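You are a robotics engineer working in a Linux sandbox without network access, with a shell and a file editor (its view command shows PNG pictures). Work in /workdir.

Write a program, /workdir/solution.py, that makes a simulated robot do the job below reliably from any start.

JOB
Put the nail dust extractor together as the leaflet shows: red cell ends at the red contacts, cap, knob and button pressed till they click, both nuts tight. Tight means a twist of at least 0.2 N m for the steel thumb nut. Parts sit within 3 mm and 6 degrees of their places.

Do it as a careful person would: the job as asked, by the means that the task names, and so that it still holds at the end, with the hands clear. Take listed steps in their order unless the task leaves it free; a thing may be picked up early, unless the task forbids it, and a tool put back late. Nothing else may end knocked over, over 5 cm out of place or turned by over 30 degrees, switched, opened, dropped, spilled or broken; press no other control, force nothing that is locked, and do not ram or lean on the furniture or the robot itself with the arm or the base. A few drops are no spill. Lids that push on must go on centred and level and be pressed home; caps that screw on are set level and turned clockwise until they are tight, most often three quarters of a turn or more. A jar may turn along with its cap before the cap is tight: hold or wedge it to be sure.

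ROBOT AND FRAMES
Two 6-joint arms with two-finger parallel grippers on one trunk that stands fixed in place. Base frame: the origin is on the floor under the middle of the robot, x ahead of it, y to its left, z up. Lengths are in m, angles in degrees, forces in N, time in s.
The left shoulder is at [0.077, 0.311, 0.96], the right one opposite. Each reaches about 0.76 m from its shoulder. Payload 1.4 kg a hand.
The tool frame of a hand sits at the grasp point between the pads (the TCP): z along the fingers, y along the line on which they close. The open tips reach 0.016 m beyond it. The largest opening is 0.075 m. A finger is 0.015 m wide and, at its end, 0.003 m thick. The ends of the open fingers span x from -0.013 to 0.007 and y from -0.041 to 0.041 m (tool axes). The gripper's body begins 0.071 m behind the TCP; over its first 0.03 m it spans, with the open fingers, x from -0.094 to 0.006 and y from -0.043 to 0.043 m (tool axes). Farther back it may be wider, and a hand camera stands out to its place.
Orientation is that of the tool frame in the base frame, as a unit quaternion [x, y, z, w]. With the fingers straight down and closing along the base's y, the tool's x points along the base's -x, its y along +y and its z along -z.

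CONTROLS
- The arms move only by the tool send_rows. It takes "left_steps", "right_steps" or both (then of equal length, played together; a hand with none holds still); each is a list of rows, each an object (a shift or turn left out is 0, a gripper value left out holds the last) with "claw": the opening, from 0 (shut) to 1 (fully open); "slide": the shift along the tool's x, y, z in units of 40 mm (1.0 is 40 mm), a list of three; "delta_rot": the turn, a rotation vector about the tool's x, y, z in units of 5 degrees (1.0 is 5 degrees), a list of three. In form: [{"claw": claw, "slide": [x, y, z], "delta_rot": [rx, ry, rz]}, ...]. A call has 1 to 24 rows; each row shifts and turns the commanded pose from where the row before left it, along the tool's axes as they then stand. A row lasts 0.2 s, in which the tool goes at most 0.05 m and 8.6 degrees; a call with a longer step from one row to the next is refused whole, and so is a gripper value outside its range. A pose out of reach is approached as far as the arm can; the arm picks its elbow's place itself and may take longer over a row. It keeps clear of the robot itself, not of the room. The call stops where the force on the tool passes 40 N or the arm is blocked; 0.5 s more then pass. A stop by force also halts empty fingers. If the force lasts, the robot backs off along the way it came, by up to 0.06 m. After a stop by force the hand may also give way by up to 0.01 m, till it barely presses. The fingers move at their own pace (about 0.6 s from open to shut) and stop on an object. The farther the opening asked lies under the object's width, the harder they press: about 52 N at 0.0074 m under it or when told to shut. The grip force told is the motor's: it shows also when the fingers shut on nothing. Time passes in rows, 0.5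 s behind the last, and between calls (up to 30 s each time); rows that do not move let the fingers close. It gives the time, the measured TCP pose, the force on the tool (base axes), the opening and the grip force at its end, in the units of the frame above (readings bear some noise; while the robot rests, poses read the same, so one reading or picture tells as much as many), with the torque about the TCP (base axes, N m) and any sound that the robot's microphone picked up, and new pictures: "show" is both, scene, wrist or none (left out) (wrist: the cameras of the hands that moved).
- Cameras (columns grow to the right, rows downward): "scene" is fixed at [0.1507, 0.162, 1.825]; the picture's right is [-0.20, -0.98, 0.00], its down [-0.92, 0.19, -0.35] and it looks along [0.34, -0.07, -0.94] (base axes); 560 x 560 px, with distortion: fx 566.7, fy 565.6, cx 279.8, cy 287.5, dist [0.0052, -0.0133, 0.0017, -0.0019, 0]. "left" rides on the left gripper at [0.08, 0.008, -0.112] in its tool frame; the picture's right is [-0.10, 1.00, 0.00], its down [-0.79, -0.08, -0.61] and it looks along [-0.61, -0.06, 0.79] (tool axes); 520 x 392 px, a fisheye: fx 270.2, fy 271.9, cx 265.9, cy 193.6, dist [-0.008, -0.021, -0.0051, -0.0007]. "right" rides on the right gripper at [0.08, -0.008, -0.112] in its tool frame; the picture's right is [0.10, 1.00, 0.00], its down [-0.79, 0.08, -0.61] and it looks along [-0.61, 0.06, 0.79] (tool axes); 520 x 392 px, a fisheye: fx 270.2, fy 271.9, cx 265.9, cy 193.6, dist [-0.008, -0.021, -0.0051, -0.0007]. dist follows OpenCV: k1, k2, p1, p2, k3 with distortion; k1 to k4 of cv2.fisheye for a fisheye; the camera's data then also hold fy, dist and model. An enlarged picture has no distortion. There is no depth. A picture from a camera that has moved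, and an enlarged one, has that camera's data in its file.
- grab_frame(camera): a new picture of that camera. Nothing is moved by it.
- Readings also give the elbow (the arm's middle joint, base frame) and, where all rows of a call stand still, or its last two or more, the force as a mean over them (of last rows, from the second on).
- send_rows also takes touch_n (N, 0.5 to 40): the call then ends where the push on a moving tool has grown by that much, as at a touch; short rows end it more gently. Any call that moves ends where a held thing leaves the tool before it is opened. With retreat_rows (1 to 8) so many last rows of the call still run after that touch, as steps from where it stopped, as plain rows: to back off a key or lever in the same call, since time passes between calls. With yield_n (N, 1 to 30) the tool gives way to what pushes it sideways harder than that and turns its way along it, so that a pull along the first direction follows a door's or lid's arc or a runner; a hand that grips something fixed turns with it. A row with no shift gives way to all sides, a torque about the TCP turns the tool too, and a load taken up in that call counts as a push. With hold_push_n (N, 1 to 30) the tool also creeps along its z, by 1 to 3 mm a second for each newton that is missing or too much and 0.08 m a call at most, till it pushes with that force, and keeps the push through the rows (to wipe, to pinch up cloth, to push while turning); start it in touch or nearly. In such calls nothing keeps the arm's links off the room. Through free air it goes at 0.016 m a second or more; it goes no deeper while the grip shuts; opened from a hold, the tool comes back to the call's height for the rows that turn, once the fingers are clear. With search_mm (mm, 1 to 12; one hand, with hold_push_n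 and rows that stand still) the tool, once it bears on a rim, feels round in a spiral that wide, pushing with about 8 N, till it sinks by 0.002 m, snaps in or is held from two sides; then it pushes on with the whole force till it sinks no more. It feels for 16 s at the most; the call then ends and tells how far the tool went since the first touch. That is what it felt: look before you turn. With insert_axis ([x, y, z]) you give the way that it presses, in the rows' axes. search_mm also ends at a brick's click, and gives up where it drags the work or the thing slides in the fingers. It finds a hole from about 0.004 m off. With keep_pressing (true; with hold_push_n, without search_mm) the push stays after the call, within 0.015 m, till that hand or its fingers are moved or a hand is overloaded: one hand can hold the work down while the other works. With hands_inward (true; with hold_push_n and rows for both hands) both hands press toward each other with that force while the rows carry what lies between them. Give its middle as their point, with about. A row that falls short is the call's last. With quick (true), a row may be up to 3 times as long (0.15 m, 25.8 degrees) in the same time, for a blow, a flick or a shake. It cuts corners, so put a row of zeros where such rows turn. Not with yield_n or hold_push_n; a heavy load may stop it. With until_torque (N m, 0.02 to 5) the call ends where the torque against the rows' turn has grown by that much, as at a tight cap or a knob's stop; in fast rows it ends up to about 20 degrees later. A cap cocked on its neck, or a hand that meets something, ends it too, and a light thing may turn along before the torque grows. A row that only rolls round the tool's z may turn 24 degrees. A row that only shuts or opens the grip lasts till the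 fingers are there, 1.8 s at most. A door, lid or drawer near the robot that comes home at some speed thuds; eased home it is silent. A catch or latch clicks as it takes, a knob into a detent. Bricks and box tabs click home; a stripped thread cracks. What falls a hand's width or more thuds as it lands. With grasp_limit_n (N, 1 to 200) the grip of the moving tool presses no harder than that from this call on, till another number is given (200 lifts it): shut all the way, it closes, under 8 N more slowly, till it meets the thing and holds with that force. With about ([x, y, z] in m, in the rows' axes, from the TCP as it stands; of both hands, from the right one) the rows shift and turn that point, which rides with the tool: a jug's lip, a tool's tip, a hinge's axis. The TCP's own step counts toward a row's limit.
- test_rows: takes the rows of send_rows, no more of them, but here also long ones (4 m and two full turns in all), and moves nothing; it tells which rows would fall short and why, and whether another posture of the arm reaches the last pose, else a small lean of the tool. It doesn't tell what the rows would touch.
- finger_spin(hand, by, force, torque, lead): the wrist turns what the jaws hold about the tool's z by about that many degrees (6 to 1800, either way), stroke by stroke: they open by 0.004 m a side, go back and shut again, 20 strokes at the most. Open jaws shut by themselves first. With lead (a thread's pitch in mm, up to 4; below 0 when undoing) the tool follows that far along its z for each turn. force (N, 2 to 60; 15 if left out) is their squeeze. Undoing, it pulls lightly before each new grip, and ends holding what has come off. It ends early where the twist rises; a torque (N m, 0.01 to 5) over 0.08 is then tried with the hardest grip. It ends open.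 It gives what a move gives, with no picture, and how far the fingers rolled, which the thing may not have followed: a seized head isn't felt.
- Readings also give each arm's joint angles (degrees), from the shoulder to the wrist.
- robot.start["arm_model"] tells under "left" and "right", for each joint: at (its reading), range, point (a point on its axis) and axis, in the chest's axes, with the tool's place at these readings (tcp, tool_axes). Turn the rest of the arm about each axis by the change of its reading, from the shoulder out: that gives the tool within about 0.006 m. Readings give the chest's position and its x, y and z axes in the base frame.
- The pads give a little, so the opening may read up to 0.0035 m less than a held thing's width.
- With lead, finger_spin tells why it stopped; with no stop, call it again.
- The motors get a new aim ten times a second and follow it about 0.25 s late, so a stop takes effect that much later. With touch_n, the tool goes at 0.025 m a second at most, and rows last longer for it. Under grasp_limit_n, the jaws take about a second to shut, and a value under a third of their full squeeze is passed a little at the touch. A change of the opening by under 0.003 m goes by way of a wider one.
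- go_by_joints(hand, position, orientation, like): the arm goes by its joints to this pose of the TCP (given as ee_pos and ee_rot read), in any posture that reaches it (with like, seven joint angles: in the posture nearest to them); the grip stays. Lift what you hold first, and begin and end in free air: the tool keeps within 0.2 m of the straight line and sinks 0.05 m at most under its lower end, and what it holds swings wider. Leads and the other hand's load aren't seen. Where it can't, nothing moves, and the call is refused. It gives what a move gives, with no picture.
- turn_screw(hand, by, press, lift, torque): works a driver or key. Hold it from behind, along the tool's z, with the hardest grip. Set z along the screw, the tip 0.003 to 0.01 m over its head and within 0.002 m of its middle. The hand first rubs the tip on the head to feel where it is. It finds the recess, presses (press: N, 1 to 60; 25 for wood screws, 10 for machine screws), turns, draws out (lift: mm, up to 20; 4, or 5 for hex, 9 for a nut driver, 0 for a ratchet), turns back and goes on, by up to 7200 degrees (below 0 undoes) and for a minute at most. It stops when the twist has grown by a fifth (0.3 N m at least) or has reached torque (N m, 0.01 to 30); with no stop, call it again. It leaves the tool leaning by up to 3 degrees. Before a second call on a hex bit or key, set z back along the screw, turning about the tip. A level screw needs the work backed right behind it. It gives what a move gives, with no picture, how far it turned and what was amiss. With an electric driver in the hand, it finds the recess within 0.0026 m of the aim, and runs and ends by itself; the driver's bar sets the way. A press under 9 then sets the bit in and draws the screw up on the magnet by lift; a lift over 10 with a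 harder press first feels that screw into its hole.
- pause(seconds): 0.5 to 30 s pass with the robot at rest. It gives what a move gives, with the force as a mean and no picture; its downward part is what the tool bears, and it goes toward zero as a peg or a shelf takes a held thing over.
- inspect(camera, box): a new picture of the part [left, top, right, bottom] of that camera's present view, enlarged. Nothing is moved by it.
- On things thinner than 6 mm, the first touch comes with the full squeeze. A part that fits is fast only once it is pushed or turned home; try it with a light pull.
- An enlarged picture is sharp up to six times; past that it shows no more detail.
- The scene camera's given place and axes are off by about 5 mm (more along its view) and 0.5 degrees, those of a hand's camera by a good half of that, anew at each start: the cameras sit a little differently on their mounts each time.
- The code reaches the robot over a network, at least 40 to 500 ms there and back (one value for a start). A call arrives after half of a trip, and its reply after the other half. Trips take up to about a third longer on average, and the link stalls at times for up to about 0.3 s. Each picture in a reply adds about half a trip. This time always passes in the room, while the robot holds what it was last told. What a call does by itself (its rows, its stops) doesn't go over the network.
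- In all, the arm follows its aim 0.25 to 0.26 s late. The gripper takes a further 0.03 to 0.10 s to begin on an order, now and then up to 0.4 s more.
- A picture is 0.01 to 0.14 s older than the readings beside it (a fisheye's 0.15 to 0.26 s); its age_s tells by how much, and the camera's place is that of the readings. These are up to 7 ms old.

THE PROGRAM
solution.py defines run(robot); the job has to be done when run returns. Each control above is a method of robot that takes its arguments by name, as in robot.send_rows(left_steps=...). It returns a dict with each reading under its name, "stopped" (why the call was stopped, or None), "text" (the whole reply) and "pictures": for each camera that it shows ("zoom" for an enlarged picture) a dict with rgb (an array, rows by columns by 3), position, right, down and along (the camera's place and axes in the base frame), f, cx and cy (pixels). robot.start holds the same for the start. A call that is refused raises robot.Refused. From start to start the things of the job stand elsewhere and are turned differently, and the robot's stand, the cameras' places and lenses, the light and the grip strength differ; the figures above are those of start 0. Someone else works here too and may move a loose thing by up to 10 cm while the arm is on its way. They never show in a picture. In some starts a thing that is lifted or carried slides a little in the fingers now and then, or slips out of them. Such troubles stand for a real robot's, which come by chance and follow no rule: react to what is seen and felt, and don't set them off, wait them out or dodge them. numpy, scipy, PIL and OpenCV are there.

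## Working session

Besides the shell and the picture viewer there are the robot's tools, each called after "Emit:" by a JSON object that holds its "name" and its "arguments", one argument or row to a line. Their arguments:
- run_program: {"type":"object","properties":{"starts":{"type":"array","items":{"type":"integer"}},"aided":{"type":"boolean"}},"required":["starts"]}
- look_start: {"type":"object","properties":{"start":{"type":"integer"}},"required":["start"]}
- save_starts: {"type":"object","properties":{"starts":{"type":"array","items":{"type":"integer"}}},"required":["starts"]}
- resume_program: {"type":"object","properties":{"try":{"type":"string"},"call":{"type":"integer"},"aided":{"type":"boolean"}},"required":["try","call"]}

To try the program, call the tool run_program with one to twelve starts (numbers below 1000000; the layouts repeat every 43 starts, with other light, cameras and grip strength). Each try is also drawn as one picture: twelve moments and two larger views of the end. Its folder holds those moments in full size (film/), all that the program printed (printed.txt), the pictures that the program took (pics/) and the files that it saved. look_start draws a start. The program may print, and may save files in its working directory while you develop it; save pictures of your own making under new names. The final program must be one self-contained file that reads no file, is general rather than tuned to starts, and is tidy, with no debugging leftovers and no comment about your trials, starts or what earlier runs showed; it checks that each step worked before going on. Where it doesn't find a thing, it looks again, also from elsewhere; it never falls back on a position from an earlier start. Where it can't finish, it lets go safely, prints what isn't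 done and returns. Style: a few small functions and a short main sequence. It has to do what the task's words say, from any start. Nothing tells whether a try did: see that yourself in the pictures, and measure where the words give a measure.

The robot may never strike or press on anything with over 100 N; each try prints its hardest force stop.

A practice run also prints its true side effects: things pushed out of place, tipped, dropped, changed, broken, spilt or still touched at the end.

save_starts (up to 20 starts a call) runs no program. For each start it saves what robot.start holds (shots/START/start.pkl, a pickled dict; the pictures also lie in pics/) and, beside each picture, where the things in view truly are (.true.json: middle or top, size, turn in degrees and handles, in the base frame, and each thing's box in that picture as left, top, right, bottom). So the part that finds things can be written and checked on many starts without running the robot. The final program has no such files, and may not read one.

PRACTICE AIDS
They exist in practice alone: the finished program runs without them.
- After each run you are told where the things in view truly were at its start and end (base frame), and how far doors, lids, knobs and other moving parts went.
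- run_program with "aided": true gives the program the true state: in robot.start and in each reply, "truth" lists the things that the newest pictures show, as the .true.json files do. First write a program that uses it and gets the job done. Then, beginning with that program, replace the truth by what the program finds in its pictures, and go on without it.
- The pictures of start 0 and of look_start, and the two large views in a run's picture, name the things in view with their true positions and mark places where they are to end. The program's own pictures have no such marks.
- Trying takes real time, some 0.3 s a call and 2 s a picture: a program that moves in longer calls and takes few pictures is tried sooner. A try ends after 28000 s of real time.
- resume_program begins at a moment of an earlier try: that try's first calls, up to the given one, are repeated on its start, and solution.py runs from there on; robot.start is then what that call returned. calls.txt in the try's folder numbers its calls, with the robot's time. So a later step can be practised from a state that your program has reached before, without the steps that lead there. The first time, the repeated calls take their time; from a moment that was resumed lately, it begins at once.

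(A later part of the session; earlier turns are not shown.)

View /tmp/m.png

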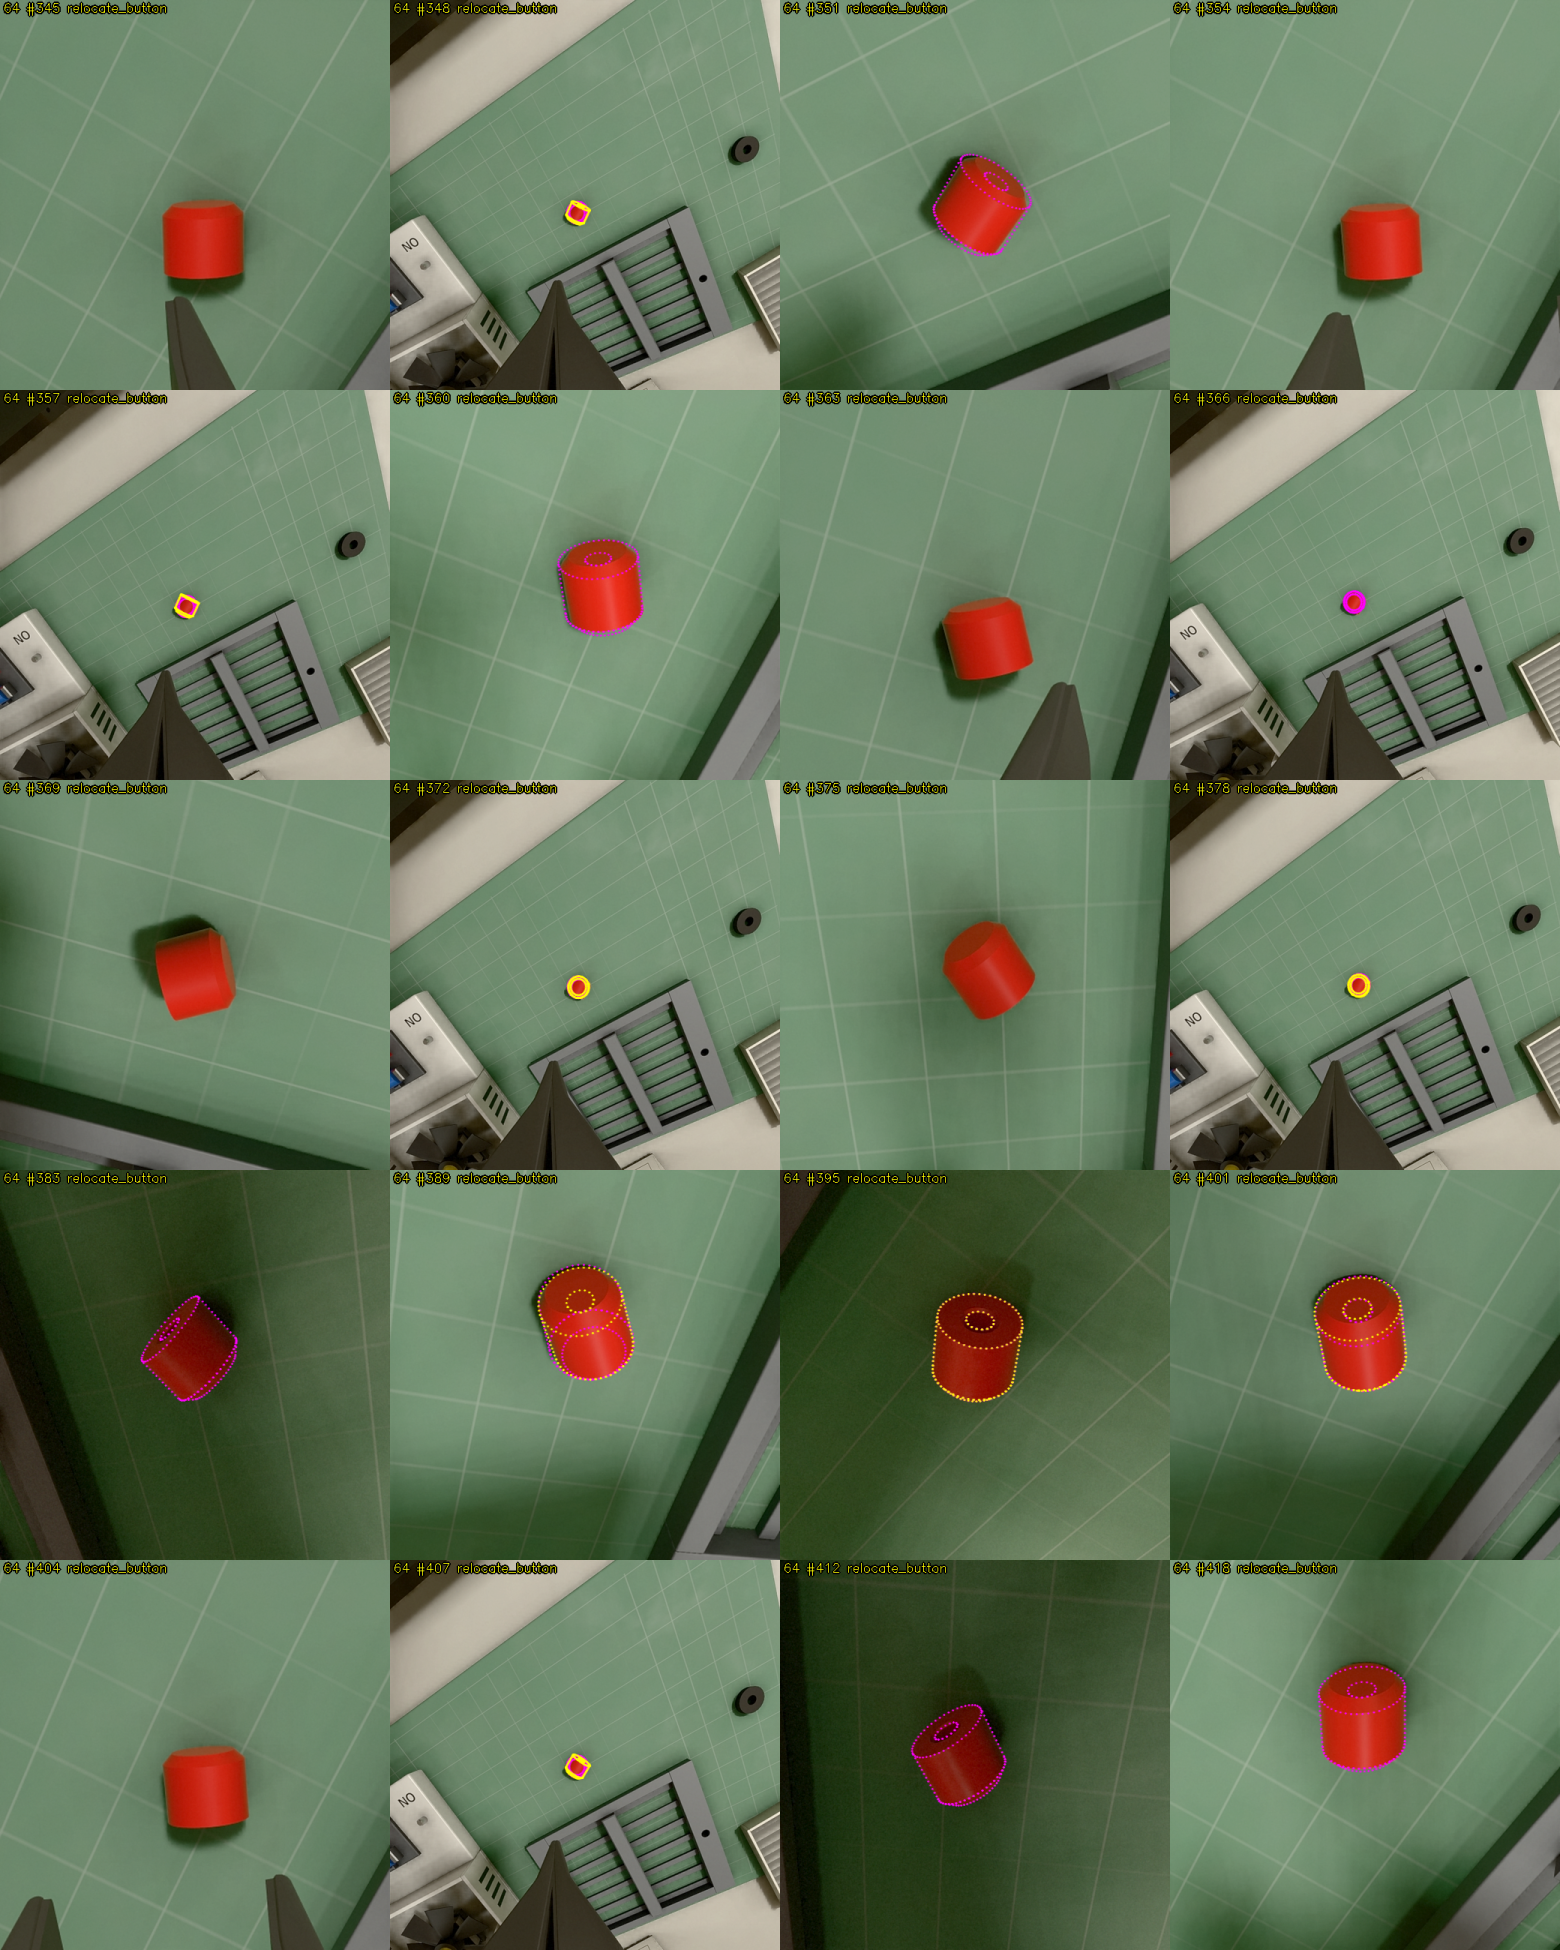

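```bash
cd /workdir; wc -l src/*.py; cat src/a_geometry.py src/ab_dbg.py src/d_arm.py
```

```text
   154 src/a_geometry.py
    61 src/ab_dbg.py
   244 src/b_vision.py
   176 src/c_models.py
   120 src/cb_find.py
   300 src/d_arm.py
   276 src/e_bench.py
   302 src/f_plan.py
   186 src/g_move.py
   160 src/h_fit.py
    95 src/i_nut.py
   125 src/z_main.py
  2199 total
"""Assembles the nail dust extractor.

Shape models are fitted to the edges in the hand cameras' pictures. The housing doubles as the
target on which the arms are calibrated. Poses are 4 x 4 matrices in m; models are written in mm.
"""
from collections import namedtuple
from contextlib import suppress
from copy import copy
from dataclasses import dataclass
from functools import cached_property, lru_cache
from itertools import islice, product, takewhile

import cv2
import numpy as np
from numpy.linalg import inv, norm
from scipy.spatial.transform import Rotation

MM, DEG = 0.001, np.pi / 180


class Trouble(Exception):
    """A step has not worked."""


# ---------------------------------------------------------------- geometry

def rot(x=0.0, y=0.0, z=0.0):
    return cv2.Rodrigues(np.array([x, y, z], float))[0]


def rotvec(R):
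    return Rotation.from_matrix(R).as_rotvec()


def frame(place=(0, 0, 0), R=None):
    T = np.eye(4)
    T[:3, 3] = place
    if R is not None:
        T[:3, :3] = R
    return T


def spot(x=0, y=0, z=0, yaw=0):
    """A level pose, in mm and degrees."""
    return frame(np.array([x, y, z]) * MM, rot(z=yaw * DEG))


def apply(T, points):
    return points @ T[:3, :3].T + T[:3, 3]


def unit(v):
    return v / (norm(v, axis=-1, keepdims=True) + 1e-12)


def moved(T, step):
    return frame(T[:3, 3] + step[:3], rot(*step[3:]) @ T[:3, :3])


def raised(T, height):
    return frame((0, 0, height)) @ T


def offset(T, origin):
    """The shift and turn that take the origin to T."""
    return np.r_[T[:3, 3] - origin[:3, 3], rotvec(T[:3, :3] @ origin[:3, :3].T)]


def yaw_of(T):
    return np.arctan2(T[1, 0] - T[0, 1], T[0, 0] + T[1, 1])


def tilt_of(T):
    return np.arccos(np.clip(T[2, 2], -1, 1))


def spread(shift, turn):
    """The covariance of a pose, from standard deviations in mm and degrees."""
    return np.diag(np.r_[np.broadcast_to(shift, 3) * MM, np.broadcast_to(turn, 3) * DEG] ** 2)


# ---------------------------------------------------------------- kinematics

DOWN = np.diag([-1.0, 1.0, -1.0])
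SIGN = {"left": 1, "right": -1}
BASE = {side: np.array([0.06, 0.3 * sign, 0.96]) for side, sign in SIGN.items()}
UPPER, FORE, BEND = 0.264, np.hypot(0.245, 0.06), np.arctan2(0.06, 0.245)
WRIST = np.array([0.044, 0, 0.1663])
LOW = np.array([-140, -80, 30, -86, -80, -116]) * DEG
HIGH = np.array([140, 112, 170, 86, 80, 116]) * DEG


def pitches(q):
    """How far the upper arm, the forearm and the wrist lean from the vertical."""
    return np.cumsum(q[..., 1:4], axis=-1) - [0, BEND, 0]


def forward(side, q):
    """The tool's pose; q holds yaw, shoulder, elbow, wrist, lean and roll."""
    turn, pitch, links = rot(z=q[0]), pitches(q), np.array([UPPER, FORE, 0.074])
    R = turn @ rot(y=pitch[2] - np.pi) @ rot(x=q[4]) @ rot(z=q[5]) @ DOWN
    return frame(BASE[side] + turn @ [0.02 + links @ np.sin(pitch), 0, links @ np.cos(pitch)] + R @ WRIST, R)


def inverse(side, T):
    """The joint angles for a pose, or for each of a row of poses."""
    x, y, z = (T[..., :3, 3] - T[..., :3, :3] @ WRIST - BASE[side]).T
    yaw, (ahead, left, up) = np.arctan2(y, x), np.moveaxis((T[..., :3, :3] @ DOWN).T, 1, 0)
    out, across = np.cos(yaw) * ahead + np.sin(yaw) * left, np.cos(yaw) * left - np.sin(yaw) * ahead
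    pitch, lean, roll = np.arctan2(out[2], up[2]), -np.arcsin(across[2]), np.arctan2(across[0], across[1])
    r, h = np.hypot(x, y) - 0.02 + 0.074 * np.sin(pitch), z + 0.074 * np.cos(pitch)
    e = np.arccos(np.clip((r * r + h * h - UPPER ** 2 - FORE ** 2) / (2 * UPPER * FORE), -1, 1))
    a = np.arctan2(r, h) - np.arctan2(FORE * np.sin(e), UPPER + FORE * np.cos(e))
    return np.array([yaw, a, e + BEND, pitch + np.pi - a - e - BEND, lean, roll]).T


def derivative(pose_at, x):
    """How a pose shifts and turns with each of its parameters."""
    T = pose_at(x)
    return np.array([offset(pose_at(x + 1e-5 * e), T) / 1e-5 for e in np.eye(len(x))]).T


def leeway(q):
    """The angle by which the joints keep inside their ranges."""
    return np.minimum(q - LOW, HIGH - q).min(-1)


def body_gap(T, opening):
    """How near the hand, open by so many mm, comes to the robot's deck and to the feet of its arms."""
    fingers = [[x, s * (opening / 2 + y), z, 4] for s in (1, -1) for x, y, z in ((3, 18, -64), (3, 18, -45), (-56, 18, -45), (0, 4, 0))]
    balls = np.array([[87, 0, -120, 22], [-79, 0, -86, 44], [-43, 0, -199, 47], [0, 44, -80, 4], [0, -44, -80, 4], *fingers]) * MM
    x, y, z = apply(T, balls[:, :3]).T
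    deck = norm(np.maximum([x - 0.162, np.abs(y) - 0.438, z - 0.856, 0.777 - z], 0), axis=0)
    foot = norm(np.maximum([np.hypot(x - 0.06, np.abs(y) - 0.3) - 0.055, z - 1.008], 0), axis=0)
    return (np.minimum(deck, foot) - balls[:, 3]).min()


def hand_pose(place, yaw=0.0, tilt=0.0):
    """Fingers down, turned by yaw and then tilted away from their camera, in degrees."""
    return frame(place, rot(z=yaw * DEG) @ rot(y=-tilt * DEG) @ DOWN)


def read_pose(reading, side):
    return frame(reading[side + "_ee_pos"], Rotation.from_quat(reading[side + "_ee_rot"]).as_matrix())


def read_joints(reading, side):
    """The joint angles that agree best with both the angles and the pose that were read."""
    j, sign = np.array(reading[side + "_joint angles"]) * DEG, SIGN[side]
    q = np.array([-sign * j[0], j[1], j[3], j[4], sign * (j[5] - np.pi / 2), sign * j[6]])
    J = derivative(lambda x: forward(side, x), q)
    weighted = J.T @ inv(spread(0.1, 0.05))
    return q + np.linalg.solve(weighted @ J + np.eye(6) / (0.04 * DEG) ** 2,
                               weighted @ offset(read_pose(reading, side), forward(side, q)))
import sys, time, pickle, os
np.set_printoptions(precision=2, suppress=True, linewidth=200)
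U = np.array([1e3] * 3 + [1 / DEG] * 3)
LOG = {}
def note(*a):
    if LOG.get("robot") is None: return
    if "f" not in LOG: LOG["f"] = open("log.txt", "w", buffering=1)
    print("%d|%.0f" % (LOG["robot"]._n - 1, time.process_time()), *[("%.2f" % x if isinstance(x, (float, np.floating)) else x) for x in a], file=LOG["f"])
def keep(tag, view, items=(), **more):
    if LOG.get("robot") is None: return
    os.makedirs("views", exist_ok=True); LOG["n"] = LOG.get("n", 0) + 1
    name = "views/%03d_%s" % (LOG["n"], tag.replace(" ", "_"))
    cv2.imwrite(name + ".png", view.rgb[:, :, ::-1])
    ident = lambda s: getattr(s, "tag", None)
    pickle.dump(dict(f=view.f, c=view.centre, pose=view.pose, blockers=[(ident(s), T) for s, T in view.blockers], items=[(ident(s), T) for s, T in items], **more), open(name + ".pkl", "wb"))
    note("  kept", name)
T0 = time.time()
CFG = eval(open("/workdir/cfg.py").read())
def start_number(): return int(os.getcwd().split("start")[-1])
def wanted(step):
    names = CFG.get(start_number())
    return names is None or step.kind.name in names
def tell(r):
    for t in r.get("truth") or []:
        key = (t["name"], tuple(t["centre"]), t["yaw"], t["tilt"])
        if key not in LOG.setdefault("told", set()):
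            LOG["told"].add(key); note("TRUTH", *key, {k: v for k, v in t.items() if k not in ("name", "centre", "yaw", "tilt", "size", "box", "foot_top_z")} or "")
def trace(arm, r):
    if LOG.get("robot") is None: return
    if time.time() - T0 > 60 * CFG["minutes"]: note("GIVEN UP wall clock", r["time_s"]); raise SystemExit
    for line in r["text"].split("\n"):
        if not line.startswith(("time_s", "left_", "right_", "chest", "stop", "left joints", "right joints", "truth")) and line.strip(): note("TEXT", line[:300])
    if "t" not in LOG: LOG["t"] = open("trace.pkl", "wb")
    pickle.dump(dict(n=LOG["robot"]._n - 1, side=arm.side, aim=arm.aim, q=arm.q, r={k: v for k, v in r.items() if k not in ("pictures", "truth")}), LOG["t"]); LOG["t"].flush()
class Pk(pickle.Pickler):
    def persistent_id(self, o):
        if o is LOG["robot"]: return ("robot", 0)
        if isinstance(o, Kind): return ("kind", KINDS.index(o))
        if isinstance(o, Step): return ("step", STEPS.index(o))
        if isinstance(o, type) and o.__module__ == Pk.__module__: return ("cls", o.__name__)
class Uk(pickle.Unpickler):
    def persistent_load(self, p): return LOG["robot"] if p[0] == "robot" else KINDS[p[1]] if p[0] == "kind" else STEPS[p[1]] if p[0] == "step" else globals()[p[1]]
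def checkpoint(bench, step, **more):
    if LOG.get("robot") is None: return
    n = LOG["robot"]._n - 1 + LOG.get("base", 0); os.makedirs("ck", exist_ok=True)
    try:
        with open("ck/%d.pkl" % n, "wb") as f: Pk(f).dump(dict(bench=bench, step=step, **more))
    except Exception as e: note("no checkpoint", e)
    note("checkpoint", n)
def resumed(robot):
    if robot.start["time_s"] < 1: return None
    import glob
    for f in sorted(glob.glob("/workdir/runs/*_start%s/ck/*.pkl" % os.getcwd().split("start")[-1]), reverse=True):
        d = Uk(open(f, "rb")).load()
        if abs(max(a.reading["time_s"] for a in d["bench"].arms.values()) - robot.start["time_s"]) < 0.6:
            note("resumed", f, robot._n); LOG["more"] = d; return d["bench"]
    raise RuntimeError("no checkpoint at %s" % robot.start["time_s"])
def truths(robot, names=None):
    r = robot.grab_frame(camera="scene")
    for t in r.get("truth") or []:
        if names is None or any(n in t["name"] for n in names): note("TRUTH", t["name"], t.get("centre"), t.get("yaw"), t.get("tilt"), t.get("foot_top_z"))
# ---------------------------------------------------------------- calibration

def bend(q, errors):
    """What the true joint angles have beyond their readings: offsets, and a sag under the arm's weight."""
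    sag = np.zeros((3, 6))
    sag[[0, 1, 1, 2], [1, 1, 2, 3]] = errors[6:10]
    return errors[:6] + np.sin(pitches(q)) @ sag


def true_pose(side, q, errors):
    return frame(errors[10:13]) @ forward(side, q + bend(q, errors)) @ frame(errors[13:16], rot(*errors[16:]))


class Calibration:
    """A Kalman filter over the housing's pose and the errors of both arms."""

    DOUBT = np.r_[[2.5 * DEG] * 6, [0.7 * DEG] * 4, [3 * MM] * 3, [0.8 * MM] * 3, [0.3 * DEG] * 3]
    SLOT = {"left": slice(6, 25), "right": slice(25, 44)}

    def __init__(self):
        self.housing, self.errors = frame((0, 0, MAT_TOP)), {side: np.zeros(19) for side in SIGN}
        self.cov = np.diag(np.r_[np.zeros(6), self.DOUBT, self.DOUBT] ** 2)

    def loosen(self, shift, turn):
        """Allows for the housing to have slid by so many mm and degrees."""
        self.cov[:6, :6] += spread([shift, shift, 0], [0, 0, turn])

    def expect_at(self, T):
        """Takes a rough pose for that of the housing."""
        self.housing = frame((*T[:2, 3], MAT_TOP), rot(z=yaw_of(T)))
        self.loosen(20, 2.5)

    def expect(self, side, q):
        """How the housing's apparent pose depends on the state, and its covariance."""
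        pose = true_pose(side, q, self.errors[side])
        A = np.eye(6, 44)
        A[:, self.SLOT[side]] = derivative(lambda e: pose @ inv(true_pose(side, q, e)) @ self.housing, self.errors[side])
        tool = A[:, self.SLOT[side]][:, 13:]
        return A, A @ self.cov @ A.T + tool @ spread(0.4, 0.12) @ tool.T

    def update(self, side, q, seen):
        A, cov = self.expect(side, q)
        gain = self.cov @ A.T @ inv(cov)
        step = gain @ offset(seen.pose, self.housing)
        self.cov -= gain @ (cov - seen.cov) @ gain.T
        self.housing = moved(self.housing, step[:6])
        self.errors = {name: self.errors[name] + step[slot] for name, slot in self.SLOT.items()}


# ---------------------------------------------------------------- the arms

STIFFNESS = np.array([80, 80, 80, 10, 10, 10])
FRICTION = np.array([0.45, 1.15, 1.1, 1.15, 1.05, 0.85]) * DEG
RUN_UP = np.array([0, 0, 0, -1.4, 1.5, 1.5]) * DEG
TRAVEL_HEIGHT, WIDEST = 0.92, 75


def lag(q, way):
    """By how much each joint trails its command while it turns that way."""
    reach = np.sin(pitches(q)) @ [UPPER, FORE, 0.074]
    falling, rising = [0.6, 0.2 + 4.6 * reach, 1.3, 1.35, 1.22, 0.95], [0.6, 0.4 + 2.8 * reach, 0.85, 1.3, 1.22, 0.95]
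    return np.where(way > 0, rising, falling) * np.sign(way) * DEG


def between(a, b, count):
    return [a + (b - a) * (k + 1) / count for k in range(count)]


def size_of(A, B):
    """A step's length in rows."""
    step = offset(B, A)
    return max(norm(step[:3]) / 0.045, norm(step[3:]) / (8 * DEG))


def row_towards(command, T):
    """A row, and the command that it leaves; the robot counts in tenths of a mm and hundredths of a degree."""
    step = inv(command) @ T
    shift, turn = step[:3, 3].round(4), (rotvec(step[:3, :3]) / DEG).round(2)
    return {"slide": (shift / 0.04).tolist(), "delta_rot": (turn / 5).tolist()}, command @ frame(shift, rot(*turn * DEG))


class Arm:
    """Moves one arm in true coordinates, leading each soft joint by the lag that its friction causes."""

    def __init__(self, robot, side, calibration):
        self.robot, self.side, self.calibration = robot, side, calibration
        self.lens = robot.start["pictures"][side]
        self.mount = inv(read_pose(robot.start, side)) @ camera_pose(self.lens)
        self.slack, self.white = FRICTION, 5.25
        self.clicks, self.load, self.held = 0, None, None  # the kind of part in the fingers, and its pose in the tool
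        self.take(robot.start, resync=True)

    def take(self, reading, resync=False):
        self.reading, self.q = reading, read_joints(reading, self.side)
        self.opening = reading[self.side + "_grip_width"] / MM
        self.clicks += "heard: snap" in reading["text"]
        self.halted = reading["stopped"] or ("out of reach" if "approached as far as" in reading["text"] else None)
        if resync or self.halted:
            self.aim, self.command = self.q, read_pose(reading, self.side)
        if reading["stopped"]: note(self.side, "STOP", reading["stopped"])  # dbg
        trace(self, reading)  # dbg

    def pose_at(self, q):
        return true_pose(self.side, q, self.calibration.errors[self.side])

    @property
    def pose(self):
        return self.pose_at(self.q)

    def joints(self, T):
        """The readings at which the tool truly is at T, and the angle that is then left to spare."""
        errors = self.calibration.errors[self.side]
        true = inverse(self.side, frame(-errors[10:13]) @ T @ inv(frame(errors[13:16], rot(*errors[16:]))))
        q = true - bend(true - bend(true, errors), errors)
        return q, np.minimum(leeway(q), true[..., 2] - LOW[2] + 5 * DEG)

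    def leaning(self, T):
        """Joints for the place of T, with the fingers tilted outward as far as the reach demands."""
        axis = unit(np.cross(T[:3, 3] - BASE[self.side], [0, 0, 1]))
        for lean in np.arange(0, 60) * DEG:
            q, spare = self.joints(moved(T, np.r_[0, 0, 0, axis * lean]))
            if spare > 1.5 * DEG:
                return q
        raise Trouble("a place is out of reach")

    def rates(self, q, point):
        """How a point fixed to the tool shifts, and the tool turns, with each joint."""
        return derivative(lambda x: self.pose_at(x) @ frame(point), q)

    def give(self, q, force, point=(0, 0, 0)):
        """How far the joints yield to a force that presses a point of the tool down."""
        return self.rates(q, point)[2] * -force / STIFFNESS

    def rows(self, aims):
        """Rows that take the command through these joint angles, with what each of them aims at."""
        aim, command, rows = self.aim, self.command, []
        for goal in (np.clip(goal, LOW, HIGH) for goal in aims):
            count = int(max(1.1 * size_of(command, forward(self.side, goal)), np.abs(goal - aim).max() / (10 * DEG))) + 1
            for aim in between(aim, goal, count):
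                row, command = row_towards(command, forward(self.side, aim))
                rows.append((row, aim, command))
        return rows

    def send(self, rows, **options):
        try:
            self.take(self.robot.send_rows(**{self.side + "_steps": rows}, **options))
        except self.robot.Refused as refusal:
            self.take(self.reading, resync=True)
            raise Trouble(f"a move was refused: {refusal}") from refusal

    def play(self, aims, **options):
        """Commands these joint angles in turn, and beyond them what it takes to bear the load."""
        rows = self.rows([aim - self.give(aim, self.load.weight) for aim in aims] if self.load else aims)
        for start in range(0, len(rows), 24):
            batch = rows[start:start + 24]
            _, self.aim, self.command = batch[-1]
            self.send([row for row, _, _ in batch], **options)
            if self.halted:
                raise Trouble(f"the {self.side} arm was stopped: {self.halted}")

    def lead(self, path):
        """The commands under which the joints keep to a path."""
        return [q + lag(q, step * (np.abs(step) > 0.02 * DEG)) for q, step in zip(path, np.diff([self.q, *path], axis=0))]

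    def follow(self, path):
        """Runs a path of joint angles through free air."""
        last = path[-1] - [self.q, *path][max(len(path) - 4, 0)]  # dbg
        aims = self.lead(path)
        self.play(aims + [aims[-1]] * 2 + [path[-1]])
        note("    follow", (path[-1] - self.q) / DEG, last / DEG, np.abs(lag(path[-1], last)) / DEG, self.q[2] / DEG)  # dbg

    def off_deck(self, T):
        """A pose in free air, moved ahead if it brings the hand close to the robot's body."""
        for _ in range(3):
            T = frame((np.clip(0.025 - body_gap(forward(self.side, self.leaning(T)), self.opening), 0, 0.015), 0, 0)) @ T
        return T

    def line(self, A, B, pace=0.02, swerve=False):
        """Joint angles along a straight line, for so many m a row."""
        step = offset(B, A)
        count = int(max(norm(step[:3]) / pace, norm(step[3:]) / (200 * DEG * pace))) + 2
        poses = [moved(A, part) for part in between(np.zeros(6), step, count)]
        return [self.leaning(self.off_deck(T) if swerve else T) for T in poses]

    def go(self, goal, pace=0.02):
        self.follow(self.line(self.pose, goal, pace))

    def rise(self, height):
        self.go(self.off_deck(raised(self.pose, height)), 0.008)

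    def drive(self, goal):
        """Goes along a line against a drag, leading each joint the farther the more it trails."""
        path, extra = self.line(self.pose, goal, 0.004), 0
        aims = self.lead(path)
        for end in (min(k, len(path)) for k in range(3, len(path) + 20, 3)):
            self.play([aim + extra for aim in aims[end - 3:end][-1 if end == len(path) else 0:] + [aims[end - 1]] * 2])
            extra = np.clip(extra + 0.8 * (path[end - 1] - self.q), -12 * DEG, 12 * DEG)
            note("  drive", end, len(path), extra / DEG, offset(self.pose, goal)[:3] / MM)  # dbg
            if end == len(path) and norm((self.pose - goal)[:3, 3]) < 4 * MM:
                break
        self.rest()

    def lifted(self, q, floor):
        """The joints with the shoulder raised till the fingers and what they hold are above a height."""
        points = apply(self.held, self.load.shape.points) if self.load else np.array([[0, 0, 0.016]])
        return q + np.eye(6)[1] * self.swing(min(apply(self.pose_at(q), points)[:, 2].min() - floor, 0), q)

    def route(self, goal, height):
        """Joint angles that lead up to a height, across and down to the goal."""
        here = self.pose
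        up = self.line(here, raised(here, height - here[2, 3]), 0.03, True) if here[2, 3] < height else [self.q]
        down = self.line(raised(goal, height - goal[2, 3]), goal, 0.025, True) if goal[2, 3] < height else []
        over = self.leaning(self.off_deck(raised(goal, max(height - goal[2, 3], 0))))
        count = int(1.4 * max(size_of(self.pose_at(up[-1]), self.pose_at(over)), np.abs(over - up[-1]).max() / (9 * DEG))) + 2
        across = [up[-1] + (over - up[-1]) * (1 - np.cos(a)) / 2 for a in between(0, np.pi, count)]
        return up + [self.lifted(q, height - 0.035) for q in across[:-1]] + [over] + down

    def travel(self, goal, height=TRAVEL_HEIGHT):
        self.follow(self.route(goal, height))

    def mend(self, goal, point, within):
        """Turns the wrist till the shoulder alone can bring a point of the tool to its place at the goal, and
        gives that turn of the shoulder. A stuck joint can't make a small step, so it backs off for a run-up."""
        for attempt in range(10):
            rates = self.rates(self.q, point)
            miss = offset(goal @ frame(point), self.pose @ frame(point))
            if norm(miss[:3]) > 0.04 or norm(miss[3:]) > 15 * DEG:
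                raise Trouble("the hand is far from its place")
            step = np.linalg.solve(rates[np.ix_([0, 1, 2, 5], [1, 3, 4, 5])], miss[[0, 1, 2, 5]])
            step = np.r_[0, step[0], 0, step[1:]]
            wrong = np.abs(step) * [0, 0, 0, 0.25, 0.18, 0.06] > within * max(1, attempt / 3)
            note("  mend", attempt, step / DEG, "tilt", (miss - rates @ step)[3:5] / DEG, "dz", miss[2] / MM, self.slack[3:] / DEG)  # dbg
            if not wrong.any() or attempt == 9:
                return step[1]
            gap = -max(miss[2], step[1] * rates[2, 1])
            if gap < 2.5 * MM:
                self.sink(self.swing(gap - (7 + 2 * attempt) * MM))
                continue
            start, end = self.q + (step + RUN_UP) * wrong, self.q + step * wrong
            lead = np.sign(RUN_UP) * wrong
            self.play(between(self.q, start + lead * FRICTION, 2) + [start + lead * FRICTION]
                      + between(start - lead * self.slack, end - lead * self.slack, 5) + [end - lead * self.slack] * 2 + [end])
            self.slack = np.clip(self.slack + 0.7 * lead * (self.q - end), 0.3 * FRICTION, 2 * FRICTION)

    def swing(self, depth, q=None):
        """The turn of the shoulder that lowers the hand by that much."""
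        return -depth / self.rates(self.q if q is None else q, np.zeros(3))[2, 1]

    def sink(self, angle):
        """Lowers the hand by the shoulder alone, or lifts it."""
        start, turn = self.q, np.eye(6)[1] * angle
        path = between(start + 0.7 * lag(start, turn), start + turn + lag(start, turn), int(abs(angle) / (0.25 * DEG)) + 2)
        self.play(path + [path[-1]] * 2)
        note("  sink", angle / DEG, (self.q - start) / DEG)  # dbg
        self.rest()

    def rest(self):
        """Lets the command go to where the arm stands."""
        self.play([self.q])

    def push(self, point, force):
        """Presses a point of the tool straight down."""
        twist = self.give(self.q, force, point)
        twist += FRICTION * np.clip(twist / FRICTION, -1, 1) * 0.7
        start = self.q
        self.play(between(start, start + twist, int(force / 3) + 3) + [start + twist] * 2)
        note("  push", force, offset(self.pose @ frame(point), self.pose_at(start) @ frame(point)) * U, self.reading[self.side + "_contact_force"])  # dbg
        self.play(between(start + twist, self.q, 3))

    def set_grip(self, opening, **options):
        self.send([{"claw": float(np.clip(opening / WIDEST, 0, 1))}], **options)

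    def look(self, centre, radius):
        """An enlarged picture of a ball in the room."""
        pose, lens = self.pose @ self.mount, self.lens
        way = apply(inv(pose), centre)
        angle = np.arctan2(norm(way[:2]), way[2])
        angle *= 1 + lens["dist"] @ angle ** np.array([2, 4, 6, 8])
        middle = np.array([lens["cx"], lens["cy"]]) + lens["f"] * angle * unit(way[:2])
        half = int(np.clip(lens["f"] * np.arctan(radius / norm(way)), 44, 150))
        left, top = np.clip(middle - half, 0, np.array(lens["rgb"].shape[1::-1]) - 2 * half).astype(int).tolist()
        reply = self.robot.inspect(camera=self.side, box=[left, top, left + 2 * half, top + 2 * half])
        tell(reply)  # dbg
        return View(reply["pictures"]["zoom"], pose, [(gripper_shape(round(self.opening)), self.pose), (DECK, spot())], self.white)

    def jump(self, T):
        """Goes to a pose as it reads, by the joints; this also tells where the command stands."""
        try:
            self.take(self.robot.go_by_joints(hand=self.side, position=T[:3, 3].tolist(),
                                              orientation=Rotation.from_matrix(T[:3, :3]).as_quat().tolist()))
        except self.robot.Refused:
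            note("jump refused")  # dbg
            return
        if not self.halted:
            self.aim, self.command = inverse(self.side, T), T

    def withdraw(self, height):
        """Lifts the hand into free air."""
        self.rise(height)
        self.jump(forward(self.side, self.q))
```

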